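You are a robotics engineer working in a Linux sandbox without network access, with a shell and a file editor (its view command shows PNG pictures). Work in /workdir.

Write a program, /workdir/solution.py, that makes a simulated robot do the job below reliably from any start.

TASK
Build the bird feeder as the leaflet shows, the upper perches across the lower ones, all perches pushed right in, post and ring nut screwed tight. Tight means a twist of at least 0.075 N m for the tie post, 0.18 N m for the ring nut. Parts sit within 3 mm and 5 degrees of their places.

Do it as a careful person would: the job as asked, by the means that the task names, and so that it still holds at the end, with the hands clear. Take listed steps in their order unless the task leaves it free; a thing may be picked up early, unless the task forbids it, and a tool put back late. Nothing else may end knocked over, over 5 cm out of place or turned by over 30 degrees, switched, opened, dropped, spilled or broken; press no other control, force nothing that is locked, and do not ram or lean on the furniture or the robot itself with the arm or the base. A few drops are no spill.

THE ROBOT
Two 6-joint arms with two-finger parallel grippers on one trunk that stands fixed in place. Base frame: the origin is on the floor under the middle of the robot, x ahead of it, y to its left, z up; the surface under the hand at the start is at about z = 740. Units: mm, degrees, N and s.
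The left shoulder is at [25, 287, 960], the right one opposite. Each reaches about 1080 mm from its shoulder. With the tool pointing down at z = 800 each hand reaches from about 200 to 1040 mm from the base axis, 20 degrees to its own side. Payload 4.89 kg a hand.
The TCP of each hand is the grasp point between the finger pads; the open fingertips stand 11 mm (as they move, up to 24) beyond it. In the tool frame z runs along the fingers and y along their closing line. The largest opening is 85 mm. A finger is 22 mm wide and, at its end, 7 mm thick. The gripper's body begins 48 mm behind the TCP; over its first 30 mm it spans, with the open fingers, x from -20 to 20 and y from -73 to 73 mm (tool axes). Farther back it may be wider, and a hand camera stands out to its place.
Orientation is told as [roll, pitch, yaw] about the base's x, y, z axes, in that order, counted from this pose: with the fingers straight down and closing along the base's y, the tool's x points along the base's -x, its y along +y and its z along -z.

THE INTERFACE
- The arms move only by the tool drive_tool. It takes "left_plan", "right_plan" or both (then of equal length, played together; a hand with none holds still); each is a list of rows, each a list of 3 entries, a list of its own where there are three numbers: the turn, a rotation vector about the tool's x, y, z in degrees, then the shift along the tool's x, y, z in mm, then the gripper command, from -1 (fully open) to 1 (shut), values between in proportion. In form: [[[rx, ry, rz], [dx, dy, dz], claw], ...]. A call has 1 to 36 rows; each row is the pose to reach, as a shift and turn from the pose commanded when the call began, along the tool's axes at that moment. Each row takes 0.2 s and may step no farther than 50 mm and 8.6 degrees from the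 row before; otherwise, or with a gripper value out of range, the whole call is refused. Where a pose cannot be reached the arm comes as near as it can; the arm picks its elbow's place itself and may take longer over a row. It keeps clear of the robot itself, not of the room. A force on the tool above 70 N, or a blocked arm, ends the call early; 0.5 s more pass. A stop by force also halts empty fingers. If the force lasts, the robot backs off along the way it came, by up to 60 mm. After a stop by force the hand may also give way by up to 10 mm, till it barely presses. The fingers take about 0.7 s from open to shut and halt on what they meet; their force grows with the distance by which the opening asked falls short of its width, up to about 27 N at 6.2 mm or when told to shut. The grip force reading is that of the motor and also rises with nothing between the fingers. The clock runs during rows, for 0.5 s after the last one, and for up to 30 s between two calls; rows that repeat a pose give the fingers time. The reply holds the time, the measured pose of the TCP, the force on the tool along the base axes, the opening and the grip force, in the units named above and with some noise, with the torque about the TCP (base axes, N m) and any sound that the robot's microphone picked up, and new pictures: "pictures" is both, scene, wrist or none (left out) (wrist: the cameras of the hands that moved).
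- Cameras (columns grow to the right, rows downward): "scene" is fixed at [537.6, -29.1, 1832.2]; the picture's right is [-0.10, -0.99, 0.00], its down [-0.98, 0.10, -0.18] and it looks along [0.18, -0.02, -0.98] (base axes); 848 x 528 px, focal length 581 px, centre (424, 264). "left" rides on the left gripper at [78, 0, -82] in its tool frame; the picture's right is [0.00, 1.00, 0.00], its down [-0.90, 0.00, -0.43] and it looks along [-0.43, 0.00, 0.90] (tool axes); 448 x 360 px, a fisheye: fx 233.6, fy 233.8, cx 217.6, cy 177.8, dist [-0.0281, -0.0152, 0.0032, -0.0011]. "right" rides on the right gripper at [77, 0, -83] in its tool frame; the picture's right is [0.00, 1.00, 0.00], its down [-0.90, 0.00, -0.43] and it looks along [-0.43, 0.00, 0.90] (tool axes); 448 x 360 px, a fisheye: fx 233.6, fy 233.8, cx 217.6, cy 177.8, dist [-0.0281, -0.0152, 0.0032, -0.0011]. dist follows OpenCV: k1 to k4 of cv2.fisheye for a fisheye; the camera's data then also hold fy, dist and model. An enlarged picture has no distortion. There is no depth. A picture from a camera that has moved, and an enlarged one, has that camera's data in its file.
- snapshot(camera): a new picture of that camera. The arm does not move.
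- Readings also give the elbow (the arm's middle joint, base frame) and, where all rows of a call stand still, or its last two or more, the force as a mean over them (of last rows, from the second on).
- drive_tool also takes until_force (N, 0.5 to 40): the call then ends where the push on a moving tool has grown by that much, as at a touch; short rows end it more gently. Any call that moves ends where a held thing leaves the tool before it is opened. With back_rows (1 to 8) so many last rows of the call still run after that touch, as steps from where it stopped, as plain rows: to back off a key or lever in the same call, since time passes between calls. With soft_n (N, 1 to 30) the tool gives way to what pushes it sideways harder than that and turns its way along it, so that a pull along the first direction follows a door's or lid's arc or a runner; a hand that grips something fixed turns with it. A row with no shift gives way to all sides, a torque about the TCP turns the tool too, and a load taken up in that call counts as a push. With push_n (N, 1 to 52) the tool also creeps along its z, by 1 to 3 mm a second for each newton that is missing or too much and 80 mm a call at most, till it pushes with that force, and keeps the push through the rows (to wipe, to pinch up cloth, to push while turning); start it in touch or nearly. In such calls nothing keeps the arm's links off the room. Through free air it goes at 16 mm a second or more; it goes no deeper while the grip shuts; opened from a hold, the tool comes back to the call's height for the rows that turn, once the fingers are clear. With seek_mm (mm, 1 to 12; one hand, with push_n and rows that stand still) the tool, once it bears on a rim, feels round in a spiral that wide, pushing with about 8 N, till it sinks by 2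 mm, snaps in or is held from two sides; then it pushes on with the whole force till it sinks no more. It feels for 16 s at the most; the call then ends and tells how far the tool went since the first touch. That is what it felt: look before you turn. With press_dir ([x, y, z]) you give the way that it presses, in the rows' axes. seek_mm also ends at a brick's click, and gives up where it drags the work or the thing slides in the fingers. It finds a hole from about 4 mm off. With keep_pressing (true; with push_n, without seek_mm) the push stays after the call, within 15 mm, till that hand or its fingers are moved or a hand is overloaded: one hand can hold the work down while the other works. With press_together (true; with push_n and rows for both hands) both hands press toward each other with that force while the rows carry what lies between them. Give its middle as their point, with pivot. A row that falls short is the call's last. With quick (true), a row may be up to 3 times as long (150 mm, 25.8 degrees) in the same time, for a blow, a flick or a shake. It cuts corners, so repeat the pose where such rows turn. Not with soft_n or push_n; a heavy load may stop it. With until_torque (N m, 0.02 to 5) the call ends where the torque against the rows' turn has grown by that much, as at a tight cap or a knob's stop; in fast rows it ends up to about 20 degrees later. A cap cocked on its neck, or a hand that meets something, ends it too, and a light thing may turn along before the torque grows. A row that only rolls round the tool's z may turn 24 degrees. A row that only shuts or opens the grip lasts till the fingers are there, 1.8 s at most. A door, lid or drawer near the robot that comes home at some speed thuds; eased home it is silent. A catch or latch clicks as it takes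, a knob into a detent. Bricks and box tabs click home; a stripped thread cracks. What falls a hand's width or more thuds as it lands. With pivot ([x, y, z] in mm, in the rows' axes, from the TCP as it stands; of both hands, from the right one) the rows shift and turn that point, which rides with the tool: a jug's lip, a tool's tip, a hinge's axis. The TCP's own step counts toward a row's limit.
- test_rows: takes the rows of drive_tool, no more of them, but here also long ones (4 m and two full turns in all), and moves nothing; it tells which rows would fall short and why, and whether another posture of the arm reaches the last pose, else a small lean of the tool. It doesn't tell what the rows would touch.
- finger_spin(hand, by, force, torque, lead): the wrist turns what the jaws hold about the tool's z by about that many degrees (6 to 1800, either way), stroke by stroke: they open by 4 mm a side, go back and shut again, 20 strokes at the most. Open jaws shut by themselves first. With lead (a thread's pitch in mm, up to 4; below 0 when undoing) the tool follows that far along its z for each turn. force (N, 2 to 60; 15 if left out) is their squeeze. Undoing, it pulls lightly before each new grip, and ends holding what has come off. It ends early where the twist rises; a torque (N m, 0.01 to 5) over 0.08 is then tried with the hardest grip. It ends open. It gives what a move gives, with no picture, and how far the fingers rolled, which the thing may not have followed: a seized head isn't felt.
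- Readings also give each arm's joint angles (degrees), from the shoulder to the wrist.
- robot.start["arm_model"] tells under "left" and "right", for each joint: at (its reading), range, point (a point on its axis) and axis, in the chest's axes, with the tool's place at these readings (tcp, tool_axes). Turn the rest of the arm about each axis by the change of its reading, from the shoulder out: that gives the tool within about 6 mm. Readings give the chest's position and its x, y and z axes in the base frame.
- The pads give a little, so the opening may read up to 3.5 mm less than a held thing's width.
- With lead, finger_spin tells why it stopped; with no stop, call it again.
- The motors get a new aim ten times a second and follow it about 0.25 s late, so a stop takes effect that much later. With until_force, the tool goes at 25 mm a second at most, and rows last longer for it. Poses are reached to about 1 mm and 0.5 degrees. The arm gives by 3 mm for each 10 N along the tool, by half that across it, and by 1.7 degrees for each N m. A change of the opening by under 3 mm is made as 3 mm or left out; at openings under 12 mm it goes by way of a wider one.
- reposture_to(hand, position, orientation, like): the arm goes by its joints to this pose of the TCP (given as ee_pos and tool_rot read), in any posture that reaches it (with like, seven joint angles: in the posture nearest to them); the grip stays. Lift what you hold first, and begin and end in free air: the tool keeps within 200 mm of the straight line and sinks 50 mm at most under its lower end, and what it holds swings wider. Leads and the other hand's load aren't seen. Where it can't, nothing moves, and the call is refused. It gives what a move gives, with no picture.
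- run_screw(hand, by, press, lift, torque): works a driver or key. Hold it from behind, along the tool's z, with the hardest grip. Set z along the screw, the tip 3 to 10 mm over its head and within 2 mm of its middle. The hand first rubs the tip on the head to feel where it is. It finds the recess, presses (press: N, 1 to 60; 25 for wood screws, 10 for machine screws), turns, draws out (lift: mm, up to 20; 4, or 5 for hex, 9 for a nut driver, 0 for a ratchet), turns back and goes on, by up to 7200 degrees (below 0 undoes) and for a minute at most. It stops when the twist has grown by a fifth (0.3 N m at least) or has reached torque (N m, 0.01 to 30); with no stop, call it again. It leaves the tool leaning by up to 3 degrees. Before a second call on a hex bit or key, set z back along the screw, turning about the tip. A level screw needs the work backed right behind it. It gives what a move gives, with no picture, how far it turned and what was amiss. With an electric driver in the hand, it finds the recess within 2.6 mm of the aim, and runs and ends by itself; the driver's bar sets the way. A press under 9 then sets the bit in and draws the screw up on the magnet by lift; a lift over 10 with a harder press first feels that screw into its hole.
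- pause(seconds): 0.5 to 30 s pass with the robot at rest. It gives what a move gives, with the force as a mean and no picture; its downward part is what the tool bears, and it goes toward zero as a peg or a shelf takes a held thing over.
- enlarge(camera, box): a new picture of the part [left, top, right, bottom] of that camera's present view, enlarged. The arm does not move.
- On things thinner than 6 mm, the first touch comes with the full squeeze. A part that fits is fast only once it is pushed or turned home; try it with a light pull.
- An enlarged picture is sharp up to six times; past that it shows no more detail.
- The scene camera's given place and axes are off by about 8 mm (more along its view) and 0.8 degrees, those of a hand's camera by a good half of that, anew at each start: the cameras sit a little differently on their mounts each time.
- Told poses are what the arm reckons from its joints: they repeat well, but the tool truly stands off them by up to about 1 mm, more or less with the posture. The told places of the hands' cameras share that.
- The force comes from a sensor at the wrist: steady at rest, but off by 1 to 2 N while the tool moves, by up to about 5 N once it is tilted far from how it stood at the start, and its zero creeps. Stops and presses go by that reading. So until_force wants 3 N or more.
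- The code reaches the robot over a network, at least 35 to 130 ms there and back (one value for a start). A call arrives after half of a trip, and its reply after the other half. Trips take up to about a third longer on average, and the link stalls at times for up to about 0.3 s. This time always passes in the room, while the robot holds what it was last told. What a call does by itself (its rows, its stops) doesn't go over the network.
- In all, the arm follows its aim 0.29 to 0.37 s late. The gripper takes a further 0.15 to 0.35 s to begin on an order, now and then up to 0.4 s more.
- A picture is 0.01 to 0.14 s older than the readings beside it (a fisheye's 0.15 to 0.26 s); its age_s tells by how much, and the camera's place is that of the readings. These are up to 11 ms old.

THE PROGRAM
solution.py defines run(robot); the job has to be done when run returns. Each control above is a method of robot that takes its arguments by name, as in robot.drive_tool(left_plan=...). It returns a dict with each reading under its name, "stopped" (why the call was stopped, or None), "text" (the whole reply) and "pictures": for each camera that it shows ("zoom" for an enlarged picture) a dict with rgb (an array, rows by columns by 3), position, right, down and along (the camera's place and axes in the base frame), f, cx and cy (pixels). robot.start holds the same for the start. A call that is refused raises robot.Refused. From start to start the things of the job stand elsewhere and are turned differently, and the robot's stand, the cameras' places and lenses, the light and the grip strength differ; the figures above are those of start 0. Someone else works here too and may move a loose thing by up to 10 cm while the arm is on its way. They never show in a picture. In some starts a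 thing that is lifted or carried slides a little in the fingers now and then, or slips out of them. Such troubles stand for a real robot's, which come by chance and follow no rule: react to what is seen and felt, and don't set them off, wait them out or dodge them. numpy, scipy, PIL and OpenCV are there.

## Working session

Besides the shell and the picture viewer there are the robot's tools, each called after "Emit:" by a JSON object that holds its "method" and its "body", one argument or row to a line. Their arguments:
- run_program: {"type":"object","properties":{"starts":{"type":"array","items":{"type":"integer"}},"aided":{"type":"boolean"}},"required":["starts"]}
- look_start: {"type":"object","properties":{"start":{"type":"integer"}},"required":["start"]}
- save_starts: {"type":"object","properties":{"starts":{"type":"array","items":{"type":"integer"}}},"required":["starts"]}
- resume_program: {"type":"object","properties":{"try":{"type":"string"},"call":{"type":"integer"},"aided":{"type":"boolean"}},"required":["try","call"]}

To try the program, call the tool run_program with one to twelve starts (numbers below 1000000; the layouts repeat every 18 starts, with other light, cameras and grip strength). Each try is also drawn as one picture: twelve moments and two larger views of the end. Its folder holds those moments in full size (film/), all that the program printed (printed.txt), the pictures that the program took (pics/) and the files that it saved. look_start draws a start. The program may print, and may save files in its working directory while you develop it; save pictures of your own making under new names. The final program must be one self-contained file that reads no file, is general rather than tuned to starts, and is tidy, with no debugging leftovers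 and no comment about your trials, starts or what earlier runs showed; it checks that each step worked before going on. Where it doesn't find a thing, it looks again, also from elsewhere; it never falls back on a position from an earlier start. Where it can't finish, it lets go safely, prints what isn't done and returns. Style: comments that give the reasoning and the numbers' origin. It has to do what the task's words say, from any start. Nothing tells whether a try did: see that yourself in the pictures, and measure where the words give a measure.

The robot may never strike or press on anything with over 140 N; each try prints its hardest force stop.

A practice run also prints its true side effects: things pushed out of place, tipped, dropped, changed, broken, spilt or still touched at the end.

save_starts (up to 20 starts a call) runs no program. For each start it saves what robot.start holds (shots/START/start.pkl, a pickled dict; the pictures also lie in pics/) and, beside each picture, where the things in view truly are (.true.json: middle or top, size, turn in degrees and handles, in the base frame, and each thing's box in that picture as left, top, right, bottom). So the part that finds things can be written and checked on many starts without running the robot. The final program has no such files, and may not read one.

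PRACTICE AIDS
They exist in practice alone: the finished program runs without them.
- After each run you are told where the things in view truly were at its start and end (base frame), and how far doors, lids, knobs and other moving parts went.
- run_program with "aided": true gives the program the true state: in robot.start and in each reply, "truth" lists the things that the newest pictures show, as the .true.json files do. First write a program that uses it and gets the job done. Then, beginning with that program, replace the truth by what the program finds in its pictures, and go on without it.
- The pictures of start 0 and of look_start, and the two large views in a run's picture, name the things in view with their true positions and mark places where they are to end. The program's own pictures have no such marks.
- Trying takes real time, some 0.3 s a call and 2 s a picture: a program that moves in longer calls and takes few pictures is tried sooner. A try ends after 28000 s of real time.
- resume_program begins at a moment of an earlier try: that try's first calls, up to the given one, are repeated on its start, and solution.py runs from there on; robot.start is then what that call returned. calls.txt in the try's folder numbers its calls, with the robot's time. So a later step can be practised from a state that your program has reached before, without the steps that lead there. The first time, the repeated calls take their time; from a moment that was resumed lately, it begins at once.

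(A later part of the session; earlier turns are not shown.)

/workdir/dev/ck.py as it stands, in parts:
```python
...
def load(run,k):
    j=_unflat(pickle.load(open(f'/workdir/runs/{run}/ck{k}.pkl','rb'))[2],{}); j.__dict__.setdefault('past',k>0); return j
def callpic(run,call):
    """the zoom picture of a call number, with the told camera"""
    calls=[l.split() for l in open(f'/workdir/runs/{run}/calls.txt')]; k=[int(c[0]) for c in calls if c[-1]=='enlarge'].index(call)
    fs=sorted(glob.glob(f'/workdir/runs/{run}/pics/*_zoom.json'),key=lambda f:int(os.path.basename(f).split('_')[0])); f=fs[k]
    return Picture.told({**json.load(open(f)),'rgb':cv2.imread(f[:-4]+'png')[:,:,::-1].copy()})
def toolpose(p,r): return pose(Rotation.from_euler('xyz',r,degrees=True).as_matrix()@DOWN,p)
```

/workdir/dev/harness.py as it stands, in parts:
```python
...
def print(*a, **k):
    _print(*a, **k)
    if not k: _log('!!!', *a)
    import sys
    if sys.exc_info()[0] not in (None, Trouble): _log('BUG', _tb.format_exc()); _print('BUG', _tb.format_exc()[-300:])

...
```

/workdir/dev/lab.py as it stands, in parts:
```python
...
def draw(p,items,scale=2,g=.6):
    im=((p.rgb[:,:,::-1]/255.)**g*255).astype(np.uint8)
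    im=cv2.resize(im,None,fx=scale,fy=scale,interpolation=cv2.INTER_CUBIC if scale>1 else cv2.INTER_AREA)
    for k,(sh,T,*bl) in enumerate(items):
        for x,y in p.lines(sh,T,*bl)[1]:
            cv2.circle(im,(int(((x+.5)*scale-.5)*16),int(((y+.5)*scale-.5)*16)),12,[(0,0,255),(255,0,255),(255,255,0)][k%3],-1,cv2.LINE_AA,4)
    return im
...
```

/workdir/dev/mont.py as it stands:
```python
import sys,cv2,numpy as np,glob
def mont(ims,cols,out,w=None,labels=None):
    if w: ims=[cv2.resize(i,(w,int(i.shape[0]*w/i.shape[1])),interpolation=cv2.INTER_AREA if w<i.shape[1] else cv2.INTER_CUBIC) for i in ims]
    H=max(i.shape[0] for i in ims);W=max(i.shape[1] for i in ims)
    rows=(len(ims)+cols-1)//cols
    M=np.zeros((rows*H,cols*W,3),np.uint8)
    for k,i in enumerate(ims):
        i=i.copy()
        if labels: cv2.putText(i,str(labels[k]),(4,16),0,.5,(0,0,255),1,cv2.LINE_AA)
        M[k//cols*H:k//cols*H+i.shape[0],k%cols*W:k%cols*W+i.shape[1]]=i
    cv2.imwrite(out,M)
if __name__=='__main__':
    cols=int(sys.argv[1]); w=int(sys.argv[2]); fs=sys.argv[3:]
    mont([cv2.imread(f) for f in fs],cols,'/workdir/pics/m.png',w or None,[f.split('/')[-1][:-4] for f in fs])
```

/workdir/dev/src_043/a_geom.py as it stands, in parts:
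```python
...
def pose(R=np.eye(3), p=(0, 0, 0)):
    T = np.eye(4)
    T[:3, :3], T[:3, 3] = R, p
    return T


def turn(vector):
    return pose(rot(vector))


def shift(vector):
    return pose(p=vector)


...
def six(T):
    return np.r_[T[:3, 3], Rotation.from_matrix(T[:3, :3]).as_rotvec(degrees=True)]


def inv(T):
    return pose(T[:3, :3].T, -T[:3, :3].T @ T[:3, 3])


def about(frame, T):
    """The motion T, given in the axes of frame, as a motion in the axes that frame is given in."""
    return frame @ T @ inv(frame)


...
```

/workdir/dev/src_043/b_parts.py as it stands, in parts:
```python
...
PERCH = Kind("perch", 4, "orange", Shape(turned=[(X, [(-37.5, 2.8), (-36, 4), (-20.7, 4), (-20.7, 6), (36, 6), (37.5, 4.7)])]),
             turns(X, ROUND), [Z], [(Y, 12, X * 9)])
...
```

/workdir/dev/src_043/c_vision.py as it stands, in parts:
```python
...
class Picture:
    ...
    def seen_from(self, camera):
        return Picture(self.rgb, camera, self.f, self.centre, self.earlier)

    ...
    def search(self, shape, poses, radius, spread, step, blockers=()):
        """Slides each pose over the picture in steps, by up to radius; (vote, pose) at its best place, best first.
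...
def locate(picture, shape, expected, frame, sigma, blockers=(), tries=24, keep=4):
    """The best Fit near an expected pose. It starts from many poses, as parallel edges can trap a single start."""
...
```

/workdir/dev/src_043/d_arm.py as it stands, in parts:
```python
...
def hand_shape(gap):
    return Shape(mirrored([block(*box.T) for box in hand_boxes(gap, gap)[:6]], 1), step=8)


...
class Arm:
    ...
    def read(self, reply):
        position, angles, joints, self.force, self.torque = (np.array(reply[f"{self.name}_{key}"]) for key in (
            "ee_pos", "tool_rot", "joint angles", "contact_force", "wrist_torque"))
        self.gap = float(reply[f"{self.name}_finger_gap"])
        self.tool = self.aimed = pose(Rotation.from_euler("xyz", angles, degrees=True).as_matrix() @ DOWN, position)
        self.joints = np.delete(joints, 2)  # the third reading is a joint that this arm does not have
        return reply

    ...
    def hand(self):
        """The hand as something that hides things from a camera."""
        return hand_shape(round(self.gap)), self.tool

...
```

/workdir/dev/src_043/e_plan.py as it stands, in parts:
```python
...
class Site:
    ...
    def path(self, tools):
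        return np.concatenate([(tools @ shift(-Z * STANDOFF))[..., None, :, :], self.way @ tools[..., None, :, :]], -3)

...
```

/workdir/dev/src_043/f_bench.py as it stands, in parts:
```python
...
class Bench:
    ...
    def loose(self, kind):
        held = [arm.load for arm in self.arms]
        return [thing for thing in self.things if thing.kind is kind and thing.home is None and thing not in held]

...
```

View /workdir/pics/m.png

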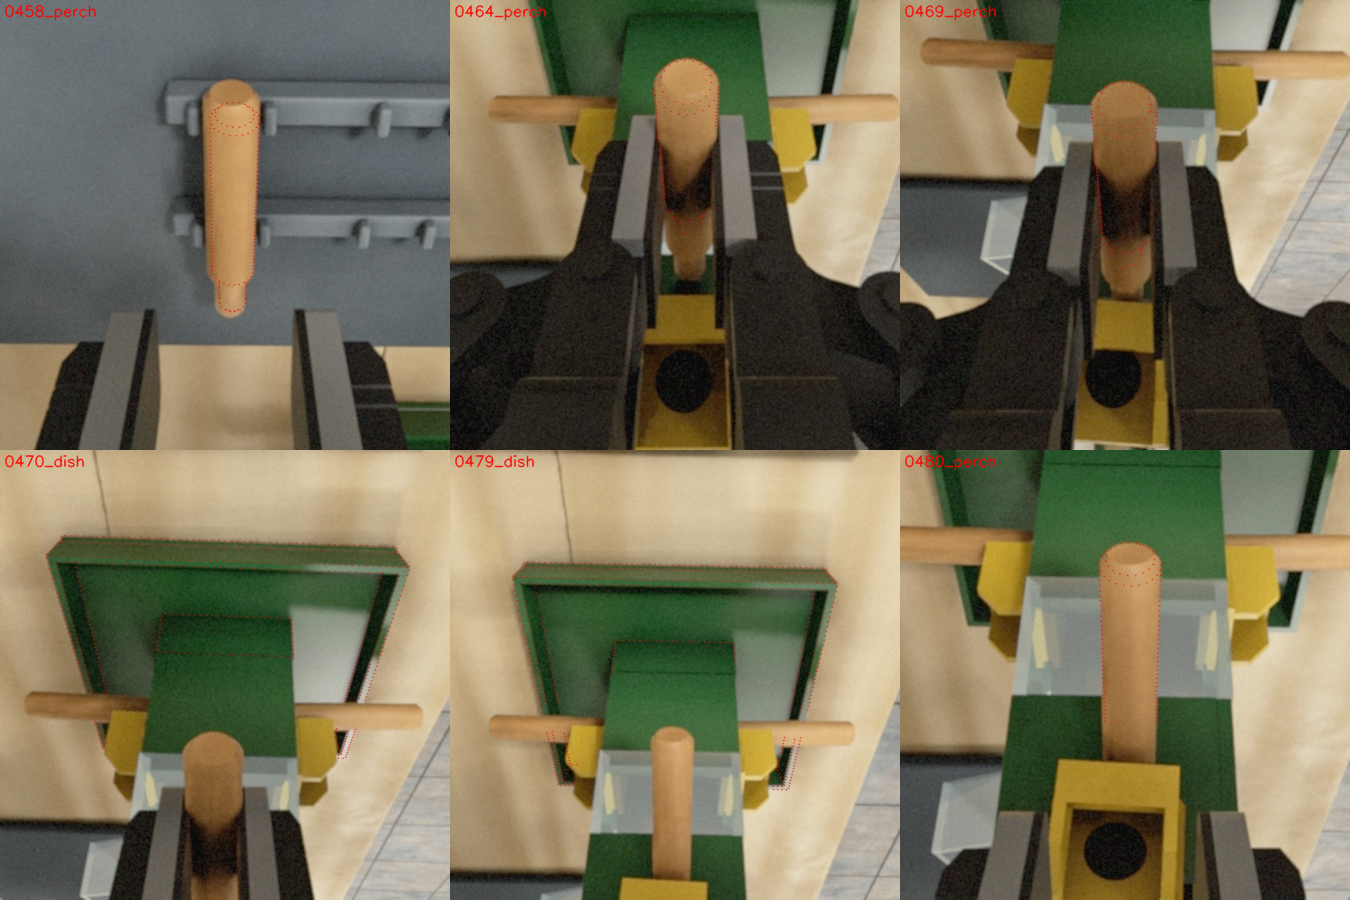

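```bash
cd /workdir/dev; R=../runs/043_start202/fits; python3 mont.py 4 340 $R/0490_dish.jpg $R/0496_collar.jpg $R/0512_dish.jpg $R/0524_dish.jpg $R/0535_dish.jpg $R/0558_dish.jpg $R/0578_dish.jpg $R/0625_dish.jpg; cd ..;  W=150 ./lg 043_start202 14 14 | grep -v plan | sed -n '8,50p'
```

```text
 #486 1106s l 1 p[749.6 240.4 784.7] r[0. -45. 21.] F[-0.6 1.8 1.6] g56.0
 #487 1109s l 9 p[749.4 240.4 829.5] r[0. -45. 21.] F[-0.7 1.9 -1.8] g56.0
 #488 1113s l 18 p[687.4 18.8 1041.4] r[0. -45. -0.] F[0.6 0.4 -0.9] g56.0
 #489 fit tube 0.60 n250 at [692. 20.2 1025.9] moved [0.3 1.5 -0.5 0.3 0.2 0.4]
 #489 fit tube 0.55 n265 at [691.7 19.6 1025.9] moved [0.5 0.8 -0.7 1.5 0.2 1.6]
 #490 fit dish 0.46 n89 at [688.9 20.8 754.2] moved [-0.3 1.4 0.1 0. -0. 0.2]
 #491 1115s l 2 p[685. 19.5 1030.1] r[0. -45. 0.] F[0.1 0.9 -1.3] g56.0
 #492 fit post 0.34 n161 at [691. 20.4 872.6] moved [1.3 -0.1 -0.6 -0. -0.2 -0. ]
 #493 1116s l 2 p[685.8 18.3 1029.3] r[1. -45. -0.] F[-0.3 0.8 -1.3] g56.0
 #494 1120s l 18 {'until_force': 5} p[687.1 18.5 949.9] r[0. -46. 0.] F[0.7 1.2 -1.3] g56.0
 #495 fit tube 0.62 n240 at [692.2 19.8 934.1] moved [0.4 1.3 -0. 0.3 0.2 0.3]
 #495 fit tube 0.63 n241 at [692.2 19.8 934.1] moved [0. -0.1 0.5 -0.1 -0. -0.2]
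 #496 fit collar 0.45 n501 at [692.2 21.4 877.7] moved [1.1 1.1 0.1 -0. 0.1 -0. ]
 #497 1122s l 2 p[687.4 20.6 948.4] r[0. -45. 0.] F[0.3 0.5 -0.9] g56.0
 #498 1124s l 13 {'until_force': 8} p[687. 19.8 945.5] r[-0. -45. 0.] F[0.1 1.5 1.5] g56.0 STOP: the force on the tool changed by as much as was asked
 left 7.9
 #499 1125s l 2 {'until_force': 10} p[687.9 19.9 949.6] r[1. -45. -0.] F[0. 1. -1.7] g56.0
 #500 fit tube 0.62 n242 at [692.8 21.6 933.6] moved [0.5 1.5 0. 0.3 0.2 0.3]
 #500 fit tube 0.63 n242 at [692.8 21.6 933.6] moved [0.1 0.3 0.1 -0.1 0. -0.1]
 #501 fit collar 0.45 n499 at [692. 21.6 877.8] moved [-0.2 0.1 0. 0. 0. 0. ]
 #502 1127s l 2 p[687.3 20.4 949.3] r[0. -45. 0.] F[0.2 1.7 -1.8] g56.0
 #503 1129s l 14 {'until_force': 8} p[686.8 20.5 945.6] r[0. -45. 0.] F[0.4 1.7 0.4] g56.0 STOP: the force on the tool changed by as much as was asked
 left 7.9
 #504 1146s l 2 {'push_n': 10, 'seek_mm': 2, 'press_dir': [0.7133413915138709, 0.002350793275503467, 0.7008127659539539]} p[687.7 21.2 944.6] r[-0. -4
 left 6.9
 #505 1148s l 5 {'until_force': 10} p[688.4 20.9 946.3] r[1. -45. 0.] F[0. 1.8 -2. ] g56.0
 #506 fit tube 0.63 n240 at [693.2 22.2 930.5] moved [0.4 1.1 -0.2 0.2 0.2 0.3]
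 #506 fit tube 0.64 n240 at [693.2 22.3 930.5] moved [-0.1 -0.3 -0.2 -0.3 -0. -0.2]
 #507 fit collar 0.41 n499 at [691.9 21.1 877.8] moved [-0.1 -0.5 0.1 0. -0. 0.1]
 #508 1150s l 2 p[687. 19.3 949.4] r[1. -45. -0.] F[0.2 1.4 -2. ] g56.0
 #509 1153s l 14 {'until_force': 8} p[686.7 19.9 937.5] r[0. -45. -0.] F[0.6 1.5 -0.1] g56.0 STOP: the force on the tool changed by as much as was ask
 left -0.1
 left -0.1
 #510 1154s l 1 p[686.8 18.9 937.7] r[0. -45. -0.] F[0.3 1.4 -0.6] g66.8
 #511 1157s l 9 p[640.5 18.5 983.2] r[0. -45. -0.] F[0. 1.5 -1.3] g66.8
 #512 fit dish 0.43 n412 at [690.9 20.8 753.8] moved [-0.9 -0.6 -0. -0. -0. -0.1]
 #513 fit tube 0.47 n364 at [691.5 20.7 921.9] moved [-0.5 -0.2 0.1 0. -0. 0.1]
 #513 fit tube 0.47 n364 at [691.5 20.7 921.9] moved [-0.5 -0.2 0.1 0. -0. 0.1]
 #513 fit tube 0.47 n364 at [691.6 20.7 921.9] moved [-0.5 -0.2 0. 0. -0. 0.1]
```

View /workdir/pics/m.png

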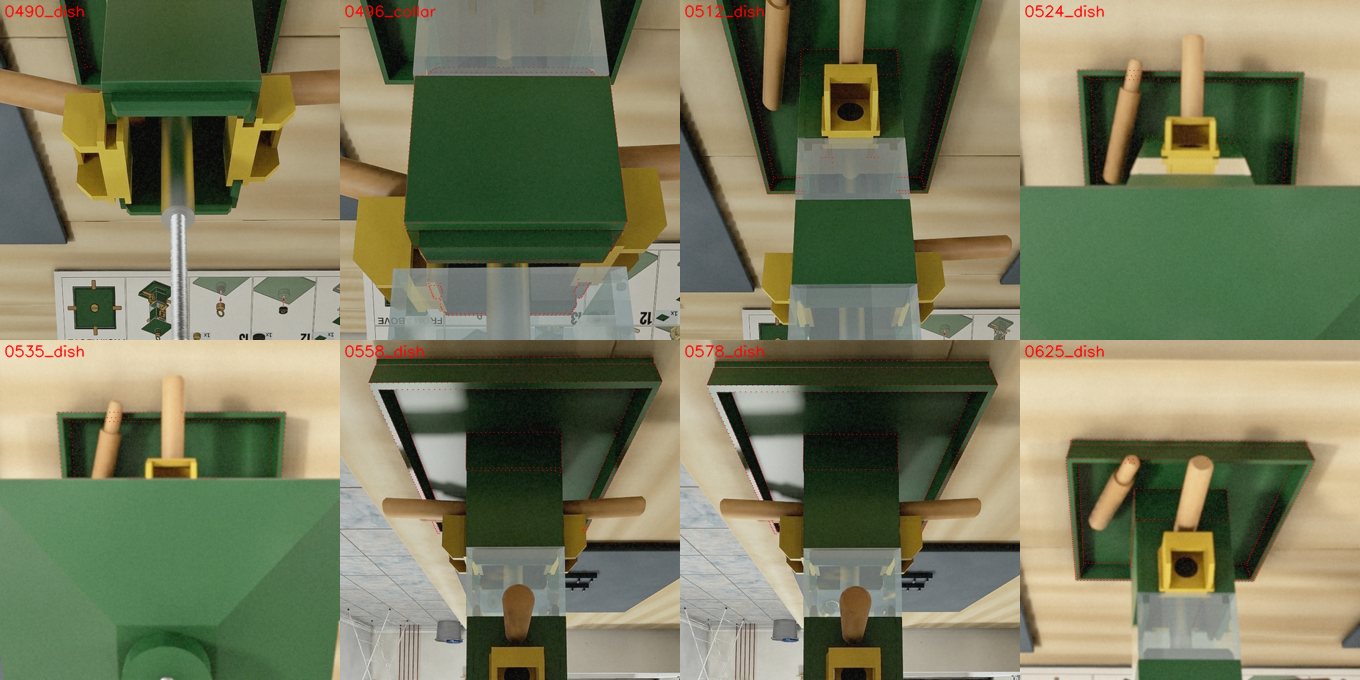

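```bash
cd /workdir/dev; cat lab.py; cat > /tmp/p1.py <<'EOF'
import sys; sys.path.insert(0,'/workdir/dev')
from ck import *
run='043_start202'; j=load(run,13); a=j.right
def pic(call,tool):
    p=callpic(run,call); return p.seen_from(about(tool,a.mount)@p.camera)
t0=toolpose([785.3,-186.1,778.7],[0,-15,89]); per=j.loose(PERCH)[0]
per.pose=shift(np.array([786.2,-172.7,761.9])-per.middle)@per.pose
taken=inv(t0)@per.pose; print(six(taken))
for call,tool in ((464,None),(469,None)):
    p=callpic(run,call); cam=p.camera
    tool=toolpose([689,-75.7,879.6],[0,-15,89]) if call==464 else toolpose([688,-73.2,881.4],[-2,-26,91])
    p=pic(call,tool); pads=tool@shift(Z*12); hand=(hand_shape(12),tool)
    for sig,tries in (([5,.7,5,2,8,2],16),([5,.7,5,2,20,2],60),([8,.7,8,2,25,2],100)):
        t=time.time(); f=locate(p,PERCH.shape,tool@taken,pads,sig,[hand],tries,6)
        print(call,sig,round(f.score,2),f.count,six(inv(pads)@f.pose@inv(tool@taken)@pads).round(1),f'{time.time()-t:.1f}s')
    best=[]
    for ang in range(-40,41,4):
        f=locate(p,PERCH.shape,about(pads,turn(Y*ang))@tool@taken,pads,[6,.7,6,2,2,2],[hand],30,4)
        best.append((round(f.score,2),f.count,six(inv(pads)@f.pose@inv(tool@taken)@pads).round(1).tolist()))
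    for b in sorted(best)[::-1][:6]: print('   ',b)
EOF
python3 /tmp/p1.py
```

```text
"""offline helpers on top of the real sources"""
import sys,pickle,inspect,glob,json,time,os
sys.path.insert(0,'/workdir/dev')
from mont import mont
for _f in sorted(glob.glob('/workdir/src/[a-y]_*.py')): exec(compile(open(_f).read(),_f,'exec'))
np.set_printoptions(precision=2,suppress=True,linewidth=200)
def draw(p,items,scale=2,g=.6):
    im=((p.rgb[:,:,::-1]/255.)**g*255).astype(np.uint8)
    im=cv2.resize(im,None,fx=scale,fy=scale,interpolation=cv2.INTER_CUBIC if scale>1 else cv2.INTER_AREA)
    for k,(sh,T,*bl) in enumerate(items):
        for x,y in p.lines(sh,T,*bl)[1]:
            cv2.circle(im,(int(((x+.5)*scale-.5)*16),int(((y+.5)*scale-.5)*16)),12,[(0,0,255),(255,0,255),(255,255,0)][k%3],-1,cv2.LINE_AA,4)
    return im
def lines5(p,shape,T,blockers=()):
    eye=apply(inv(T),p.eye); P,xy,ac,l=p.lines(shape,T,blockers)
    allp=apply(T,shape.points+shape.radii[:,None]*unit(np.cross(shape.directions,shape.points-eye)))
    return P,xy,ac,l,cKDTree(allp).query(P)[1]
def defaults(fn): return {k:float(v.default) for k,v in inspect.signature(fn).parameters.items()}
def shapefit(fn,par,free,pics,Ts,iters=(4,3,3,2,2,2),view_sigma=(.5,.5,.5,.3,.3,.3),blockers=None):
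    par=dict(par); T0=[T.copy() for T in Ts]; Ts=list(Ts); n=len(free); m=len(pics); p0=np.array([par[k] for k in free])
    for r in iters:
        sh=fn(**par); D=[]
        for k in free:
            s2=fn(**{**par,k:par[k]+.004})
            f=lambda s:np.c_[s.points,s.radii,np.abs(s.directions)]
            dist,j=cKDTree(f(s2)).query(f(sh))
            D.append(np.where(dist[:,None]<.02,np.c_[s2.points[j]-sh.points,s2.radii[j]-sh.radii]/.004,0))
        D=np.array(D).reshape(n,len(sh.points),4); Js=[];O=[];S=[]
        for v,(p,T) in enumerate(zip(pics,Ts)):
            P,xy,ac,l,idx=lines5(p,sh,T,blockers[v] if blockers else ()); o,s,_=p.edges_near(xy,ac,r)
            J=np.zeros((len(o),n+6*m)); J[:,n+6*v:n+6*v+6]=np.c_[l,np.radians(np.cross(P-T[:3,3],l))]
            side=unit(np.cross(sh.directions[idx]@T[:3,:3].T,P-p.eye))
            J[:,:n]=np.einsum('knj,nj->nk',D[:,idx,:3],l@T[:3,:3])+D[:,idx,3].T*(side*l).sum(1)[:,None]
            Js.append(J);O.append(o);S.append(s)
        J=np.vstack(Js);o=np.concatenate(O);s=np.concatenate(S)
        pr=np.r_[np.full(n,1.),np.tile(1/np.array(view_sigma)**2,m)]
        cur=np.r_[np.array([par[k] for k in free])-p0,np.concatenate([np.r_[T[:3,3]-A[:3,3],six(T@inv(A))[3:]] for T,A in zip(Ts,T0)])]
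        d=np.zeros(J.shape[1])
        for it in range(5):
            w=s**2/(1+((o-J@d)/(r*.3))**2)**2
            H=J.T@(J*w[:,None])+np.diag(pr)
            # a common pose offset is free
            C=np.kron(np.ones((m,m))/m,np.diag(1/np.array(view_sigma)**2))*.995
            H[n:,n:]-=C; g=pr*cur; g[n:]-=C@cur[n:]
            d=np.linalg.solve(H,J.T@(w*o)-g)
        for i,k in enumerate(free): par[k]+=d[i]
        Ts=[about(shift(T[:3,3]),motion(d[n+6*v:n+6*v+6]))@T for v,T in enumerate(Ts)]
    sd=np.sqrt(np.diag(np.linalg.inv(H)))
    print(' '.join(f'{k}={par[k]:.2f}({sd[i]:.2f})' for i,k in enumerate(free)),'score',np.mean(s*np.exp(-o**2)))
    return par,Ts
M0={'left':motion(np.array([-2.65,7.33,3.43,-0.43,-0.38,-0.15])),'right':motion(np.array([-0.41,1.68,-3.71,0.03,-0.16,-0.18]))}
def logpics(run,ids):
    L=pickle.load(open(f'/workdir/runs/{run}/log.pkl','rb')); out=[]
    for i in ids:
        p=Picture.told(L[i]['pic']); out.append(p.seen_from(p.camera@M0[L[i]['cam']]))
    return out
def truth(n): 
    T={}
    for c in ['scene','left','right']:
        for t in json.load(open(f'/workdir/shots/{n}/pics/000_{c}.true.json'))['things']: T.setdefault((t['name'],tuple(t['centre'])),t)
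    return list(T.values())
def scene(n): return Picture.told(pickle.load(open(f'/workdir/data/scene{n}.pkl','rb'))['mosaic'])
def runpic(run,stem):
    d=json.load(open(f'/workdir/runs/{run}/pics/{stem}.json')); rgb=cv2.imread(f'/workdir/runs/{run}/pics/{stem}.png')[:,:,::-1].copy()
    return d,rgb
def runmosaic(run,k=0):
    st=sorted(f[:-5] for f in os.listdir(f'/workdir/runs/{run}/pics') if f.endswith('zoom.json'))
    sc=[s for s in st if json.load(open(f'/workdir/runs/{run}/pics/{s}.json'))['position'][2]>1300][16*k:16*k+16]
    t=[runpic(run,s) for s in sc]
    return Picture.told({**t[0][0],'rgb':np.vstack([np.hstack([x[1] for x in t[4*j:4*j+4]]) for j in range(4)])})
KN={k.name:k for k in KINDS}
def loadfit(f):
    d=pickle.load(open(f,'rb')); d['p']=Picture(d['rgb'],d['camera'],d['f'],d['centre'])
    d['bl']=[(KN[s].shape if isinstance(s,str) else hand_shape(s) if s>7 else CRADLE.shape,T) for s,T in d['blockers']]
    return d
[ -8.61  -0.67  19.7  178.79  -2.33 -18.74]
464 [5, 0.7, 5, 2, 8, 2] 0.17 120 [-3.6  1.9  3.1 -1.2  1.4  1.7] 0.1s
464 [5, 0.7, 5, 2, 20, 2] 0.29 116 [ 0.6  2.2  1.7 -1.1 15.1  2.5] 0.1s
464 [8, 0.7, 8, 2, 25, 2] 0.3 115 [ 0.5  2.2  1.9 -1.  15.2  2.5] 0.1s
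    (0.31, 116, [0.9, 2.2, 1.4, -1.3, 15.6, 2.6])
    (0.3, 116, [0.1, 2.3, 1.1, -1.4, 12.6, 2.3])
    (0.27, 93, [2.8, 1.6, 5.7, 0.3, 27.5, 4.0])
    (0.25, 113, [1.8, 1.7, 5.2, -0.1, 24.2, 3.7])
    (0.25, 113, [1.1, 2.0, 3.7, -0.7, 20.2, 3.1])
    (0.2, 121, [-1.5, 2.1, -0.1, -1.4, 3.1, 2.0])
469 [5, 0.7, 5, 2, 8, 2] 0.24 121 [-1.7  1.9 -0.4 -1.2  1.4  2. ] 0.1s
469 [5, 0.7, 5, 2, 20, 2] 0.25 121 [-1.6  1.9 -0.5 -1.2  1.4  2. ] 0.1s
469 [8, 0.7, 8, 2, 25, 2] 0.24 121 [-1.7  1.9 -0.4 -1.2  1.4  2. ] 0.1s
    (0.23, 122, [-1.1, 1.9, -0.2, -1.1, 4.1, 2.3])
    (0.23, 121, [-1.1, 2.1, -2.3, -1.5, -0.9, 1.8])
    (0.18, 121, [-1.0, 1.6, 1.2, -0.7, 7.8, 3.0])
    (0.17, 131, [-0.0, 1.2, 5.9, 0.4, 19.9, 4.1])
    (0.17, 88, [2.1, 1.3, 7.2, 0.3, 27.6, 3.7])
    (0.13, 126, [-1.5, 1.7, -5.6, -1.3, -17.0, 2.3])
```

```bash
cd /workdir; python3 - <<'EOF'
import re,glob,collections
import numpy as np
# scores of the look_at_load fits (pairs of fits after a carry), by kind
S=collections.defaultdict(list)
for f in sorted(glob.glob('runs/04[0-3]_*/log.txt')):
    L=open(f).read().split('\n')
    for i,l in enumerate(L[:-2]):
        m=re.match(r'\s+#(\d+) fit (\w+(?: nut)?) ([\d.]+) n(\d+)',l); m2=re.match(r'\s+#(\d+) fit (\w+(?: nut)?) ([\d.]+) n(\d+).*moved \[(.*?)\]',L[i+1])
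        if m and m2 and m[1]==m2[1] and m[2]==m2[2] and not L[i-1].strip().startswith('#'+m[1]+' fit') and not L[i+2].strip().startswith('#'+m[1]+' '):
            g=re.search(r' g([\d.]+)',L[i-1])
            if m[2] in('perch','port','collar','tube','roof','washer','post') and g: S[m[2]].append((max(float(m[3]),float(m2[3])),float(m[3]),f[5:17],m[1],m2[5],g[1]))
for k,v in S.items():
    s=np.array([x[0] for x in v]); print(k,len(v),np.percentile(s,[0,2,5,10,25,50,90]).round(2))
    for x in sorted(v)[:4]: print('    ',x)
    print('   slid:',[(x[2][9:],x[3],x[1],x[0],' '.join(x[4].split())) for x in v if x[0]>x[1]+.15][:7])
EOF
```

```text
perch 58 [0.18 0.19 0.22 0.23 0.3  0.38 0.63]
     (0.18, 0.18, '043_start202', '1210', ' 3.4  7.2  0.  -0.3  0.  -1.2', '67.2')
     (0.19, 0.19, '043_start202', '1112', ' 2.1  6.5  0.2 -0.3  0.3 -1.4', '67.2')
     (0.2, 0.2, '043_start202', '848', '-0.5  0.1 -0.1  0.2 -0.  -0.7', '85.0')
     (0.22, 0.18, '042_start174', '997', ' -2.1 -19.1  -3.2   3.3  -0.9   2.8', '85.2')
   slid: [('202', '426', 0.13, 0.3, '-0.1 1.5 -0.7 -0.9 0.5 0.8'), ('202', '464', 0.03, 0.28, '0.6 2. 2.5 -1.2 11.5 1.4')]
tube 58 [0.33 0.34 0.36 0.41 0.47 0.59 0.75]
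     (0.33, 0.33, '043_start203', '468', ' 0.2 -0.1 -0.2 -0.1  0.1 -0.1', '56.1')
     (0.34, 0.34, '040_start165', '185', '-0.3 -0.1  0.4  0.2 -0.1 -0. ', '67.1')
     (0.34, 0.34, '043_start203', '297', '0.1 0.8 0.4 1.7 0.4 1.5', '56.1')
     (0.36, 0.36, '043_start203', '462', '-0.2  0.8 -0.1 -0.   0.1  0. ', '56.1')
   slid: [('169', '153', 0.24, 0.52, '-1. 1.1 0.7 0.1 -0.2 -0.1')]
washer 17 [0.34 0.36 0.38 0.39 0.44 0.56 0.67]
     (0.34, 0.34, '043_start202', '547', '-0.2  1.4  0.5 -1.5  0.2 -0. ', '22.0')
     (0.39, 0.39, '043_start200', '573', '-0.6 -0.9 -0.3  0.5  0.1 -0. ', '20.4')
     (0.39, 0.39, '043_start205', '497', ' 0.6 -0.7  0.1  0.3  0.  -0. ', '20.5')
     (0.42, 0.42, '041_start172', '1080', ' 0.1 -0.9 -0.2  0.3 -0.1 -0.1', '21.4')
   slid: []
post 33 [0.22 0.22 0.24 0.36 0.43 0.48 0.59]
     (0.22, 0.14, '041_start171', '341', ' 0.1  0.2 -0.2  0.  -0.2 -0.1', '24.0')
     (0.22, 0.17, '042_start173', '386', ' 0.2  0.3 -0.  -0.2  1.4  0.4', '12.4')
     (0.25, 0.22, '041_start173', '688', '-0.1 -0.   0.  -0.  -0.2 -0.1', '23.9')
     (0.35, 0.35, '043_start202', '120', '-0.1  0.1 -0.1  0.  -0.4 -0. ', '12.9')
   slid: [('172', '186', 0.36, 0.54, '-0.4 -0.1 0. 0.3 -3.7 -0.8')]
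collar 57 [0.44 0.44 0.46 0.48 0.49 0.53 0.58]
     (0.44, 0.39, '043_start202', '329', ' 0.   0.3 -0.8 -0.2  0.1 -0.2', '56.0')
     (0.44, 0.4, '043_start202', '323', ' 2.2  0.5 -0.5 -0.2  0.4 -0.4', '56.0')
     (0.44, 0.43, '043_start203', '159', ' 0.3 -0.2 -0.  -0.   0.1  0. ', '56.1')
     (0.46, 0.43, '043_start200', '160', '-0.2  0.3  0.5  0.   1.4  0.1', '56.0')
   slid: [('172', '222', 0.26, 0.51, '-0.1 2.1 1.7 0.2 4.5 0.4'), ('200', '311', 0.2, 0.54, '3.8 1.3 2.7 0.2 -4.7 0.2')]
port 41 [0.26 0.41 0.45 0.47 0.5  0.52 0.55]
     (0.26, 0.1, '043_start200', '347', ' 3.8 -0.2  7.   2.3  5.5  1.8', '26.0')
     (0.45, 0.38, '043_start203', '188', ' 0.2 -0.4 -0.2 -0.2  0.1 -1.6', '26.0')
     (0.45, 0.41, '043_start203', '219', ' 1.4  0.5 -0.7 -0.2 -0.1 -0.8', '26.0')
     (0.46, 0.46, '043_start203', '353', '-0.   0.4 -0.6 -0.1  0.2 -0.5', '26.0')
   slid: [('200', '347', 0.1, 0.26, '3.8 -0.2 7. 2.3 5.5 1.8'), ('200', '353', 0.21, 0.54, '-6.6 -0.5 2.1 -2.9 19. -0.9'), ('204', '177', 0.35, 0.55, '-2.8 -0.9 1.7 -0.4 0.2 -0.6')]
roof 18 [0.32 0.33 0.35 0.39 0.43 0.47 0.6 ]
     (0.32, 0.32, '043_start202', '523', ' 0.5  0.7 -0.2 -0.5 -0.1 -0.1', '28.0')
     (0.36, 0.33, '043_start202', '529', ' 0.4  0.2 -0.5  0.4 -0.1  0. ', '28.0')
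     (0.41, 0.39, '043_start200', '550', ' 0.6 -0.8 -1.4  0.3 -0.1  0.1', '28.0')
     (0.43, 0.41, '041_start172', '1064', ' 0.  -0.4 -0.  -0.4 -0.1  0.1', '28.1')
   slid: []
```

```bash
cd /workdir/dev; cat > /tmp/p2.py <<'EOF'
exec(open('/tmp/p1.py').read().split('for call,tool in')[0])
tool=toolpose([689,-75.7,879.6],[0,-15,89]); p=pic(464,tool); pads=tool@shift(Z*12); hand=(hand_shape(12),tool)
print(six(a.mount), p.size)
f=locate(p,PERCH.shape,tool@taken,pads,[8,.7,8,2,25,2],[hand],100,6)
ims=[draw(p,[(PERCH.shape,tool@taken)],1.5),draw(p,[(PERCH.shape,f.pose)],1.5),draw(p,[(hand[0],tool)],1.5)]
cv2.imwrite('/workdir/pics/m.png',np.vstack([np.hstack(ims),np.hstack([cv2.resize(cv2.imread(f'/workdir/runs/{r}.jpg'),ims[0].shape[1::-1]) for r in ('043_start202/fits/0426_perch','043_start202/fits/0469_perch',sys.argv[1])])]))
EOF
W=150 ../lg 043_start203 13 13 | grep 'fit perch' | sed -n '4,9p'; ls ../runs/043_start203/fits | grep perch | tr '\n' ' '; python3 /tmp/p2.py 043_start203/fits/$(ls ../runs/043_start203/fits | grep perch | sed -n 11p | cut -d. -f1)
```

```text
 #437 fit perch 0.30 n159 at [709.3 -201.3 745.9] moved [-0.7 1.6 0. -0. 0. -0.1]
 #443 fit perch 0.42 n129 at [775.8 -113.3 863.3] moved [-0.2 1. -0.3 -0.1 0.3 -0. ]
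 #443 fit perch 0.42 n129 at [775.8 -113.7 863.6] moved [0. 0.9 -0.7 -0.7 0.5 0.1]
 #453 fit perch 0.59 n105 at [775.8 -81.9 863.1] moved [-0.9 0.8 0.6 -0. -1.9 -0.8]
 #453 fit perch 0.60 n104 at [775.8 -81. 862.7] moved [-1.7 0.8 0.2 -0. -0.4 -0.9]
 #453 fit perch 0.62 n103 at [775.9 -81.4 863.6] moved [-1.4 0.9 1.1 -0. 0.5 -1. ]
0235_perch.jpg 0241_perch.jpg 0251_perch.jpg 0272_perch.jpg 0278_perch.jpg 0288_perch.jpg 0400_perch.jpg 0406_perch.jpg 0416_perch.jpg 0437_perch.jpg 0443_perch.jpg 0453_perch.jpg 0561_perch.jpg 0564_perch.jpg 0568_perch.jpg 0572_perch.jpg [ -8.61  -0.67  19.7  178.79  -2.33 -18.74]
[ 9.72  3.4  -2.16 -0.2   0.34  0.17] [448 448]
```

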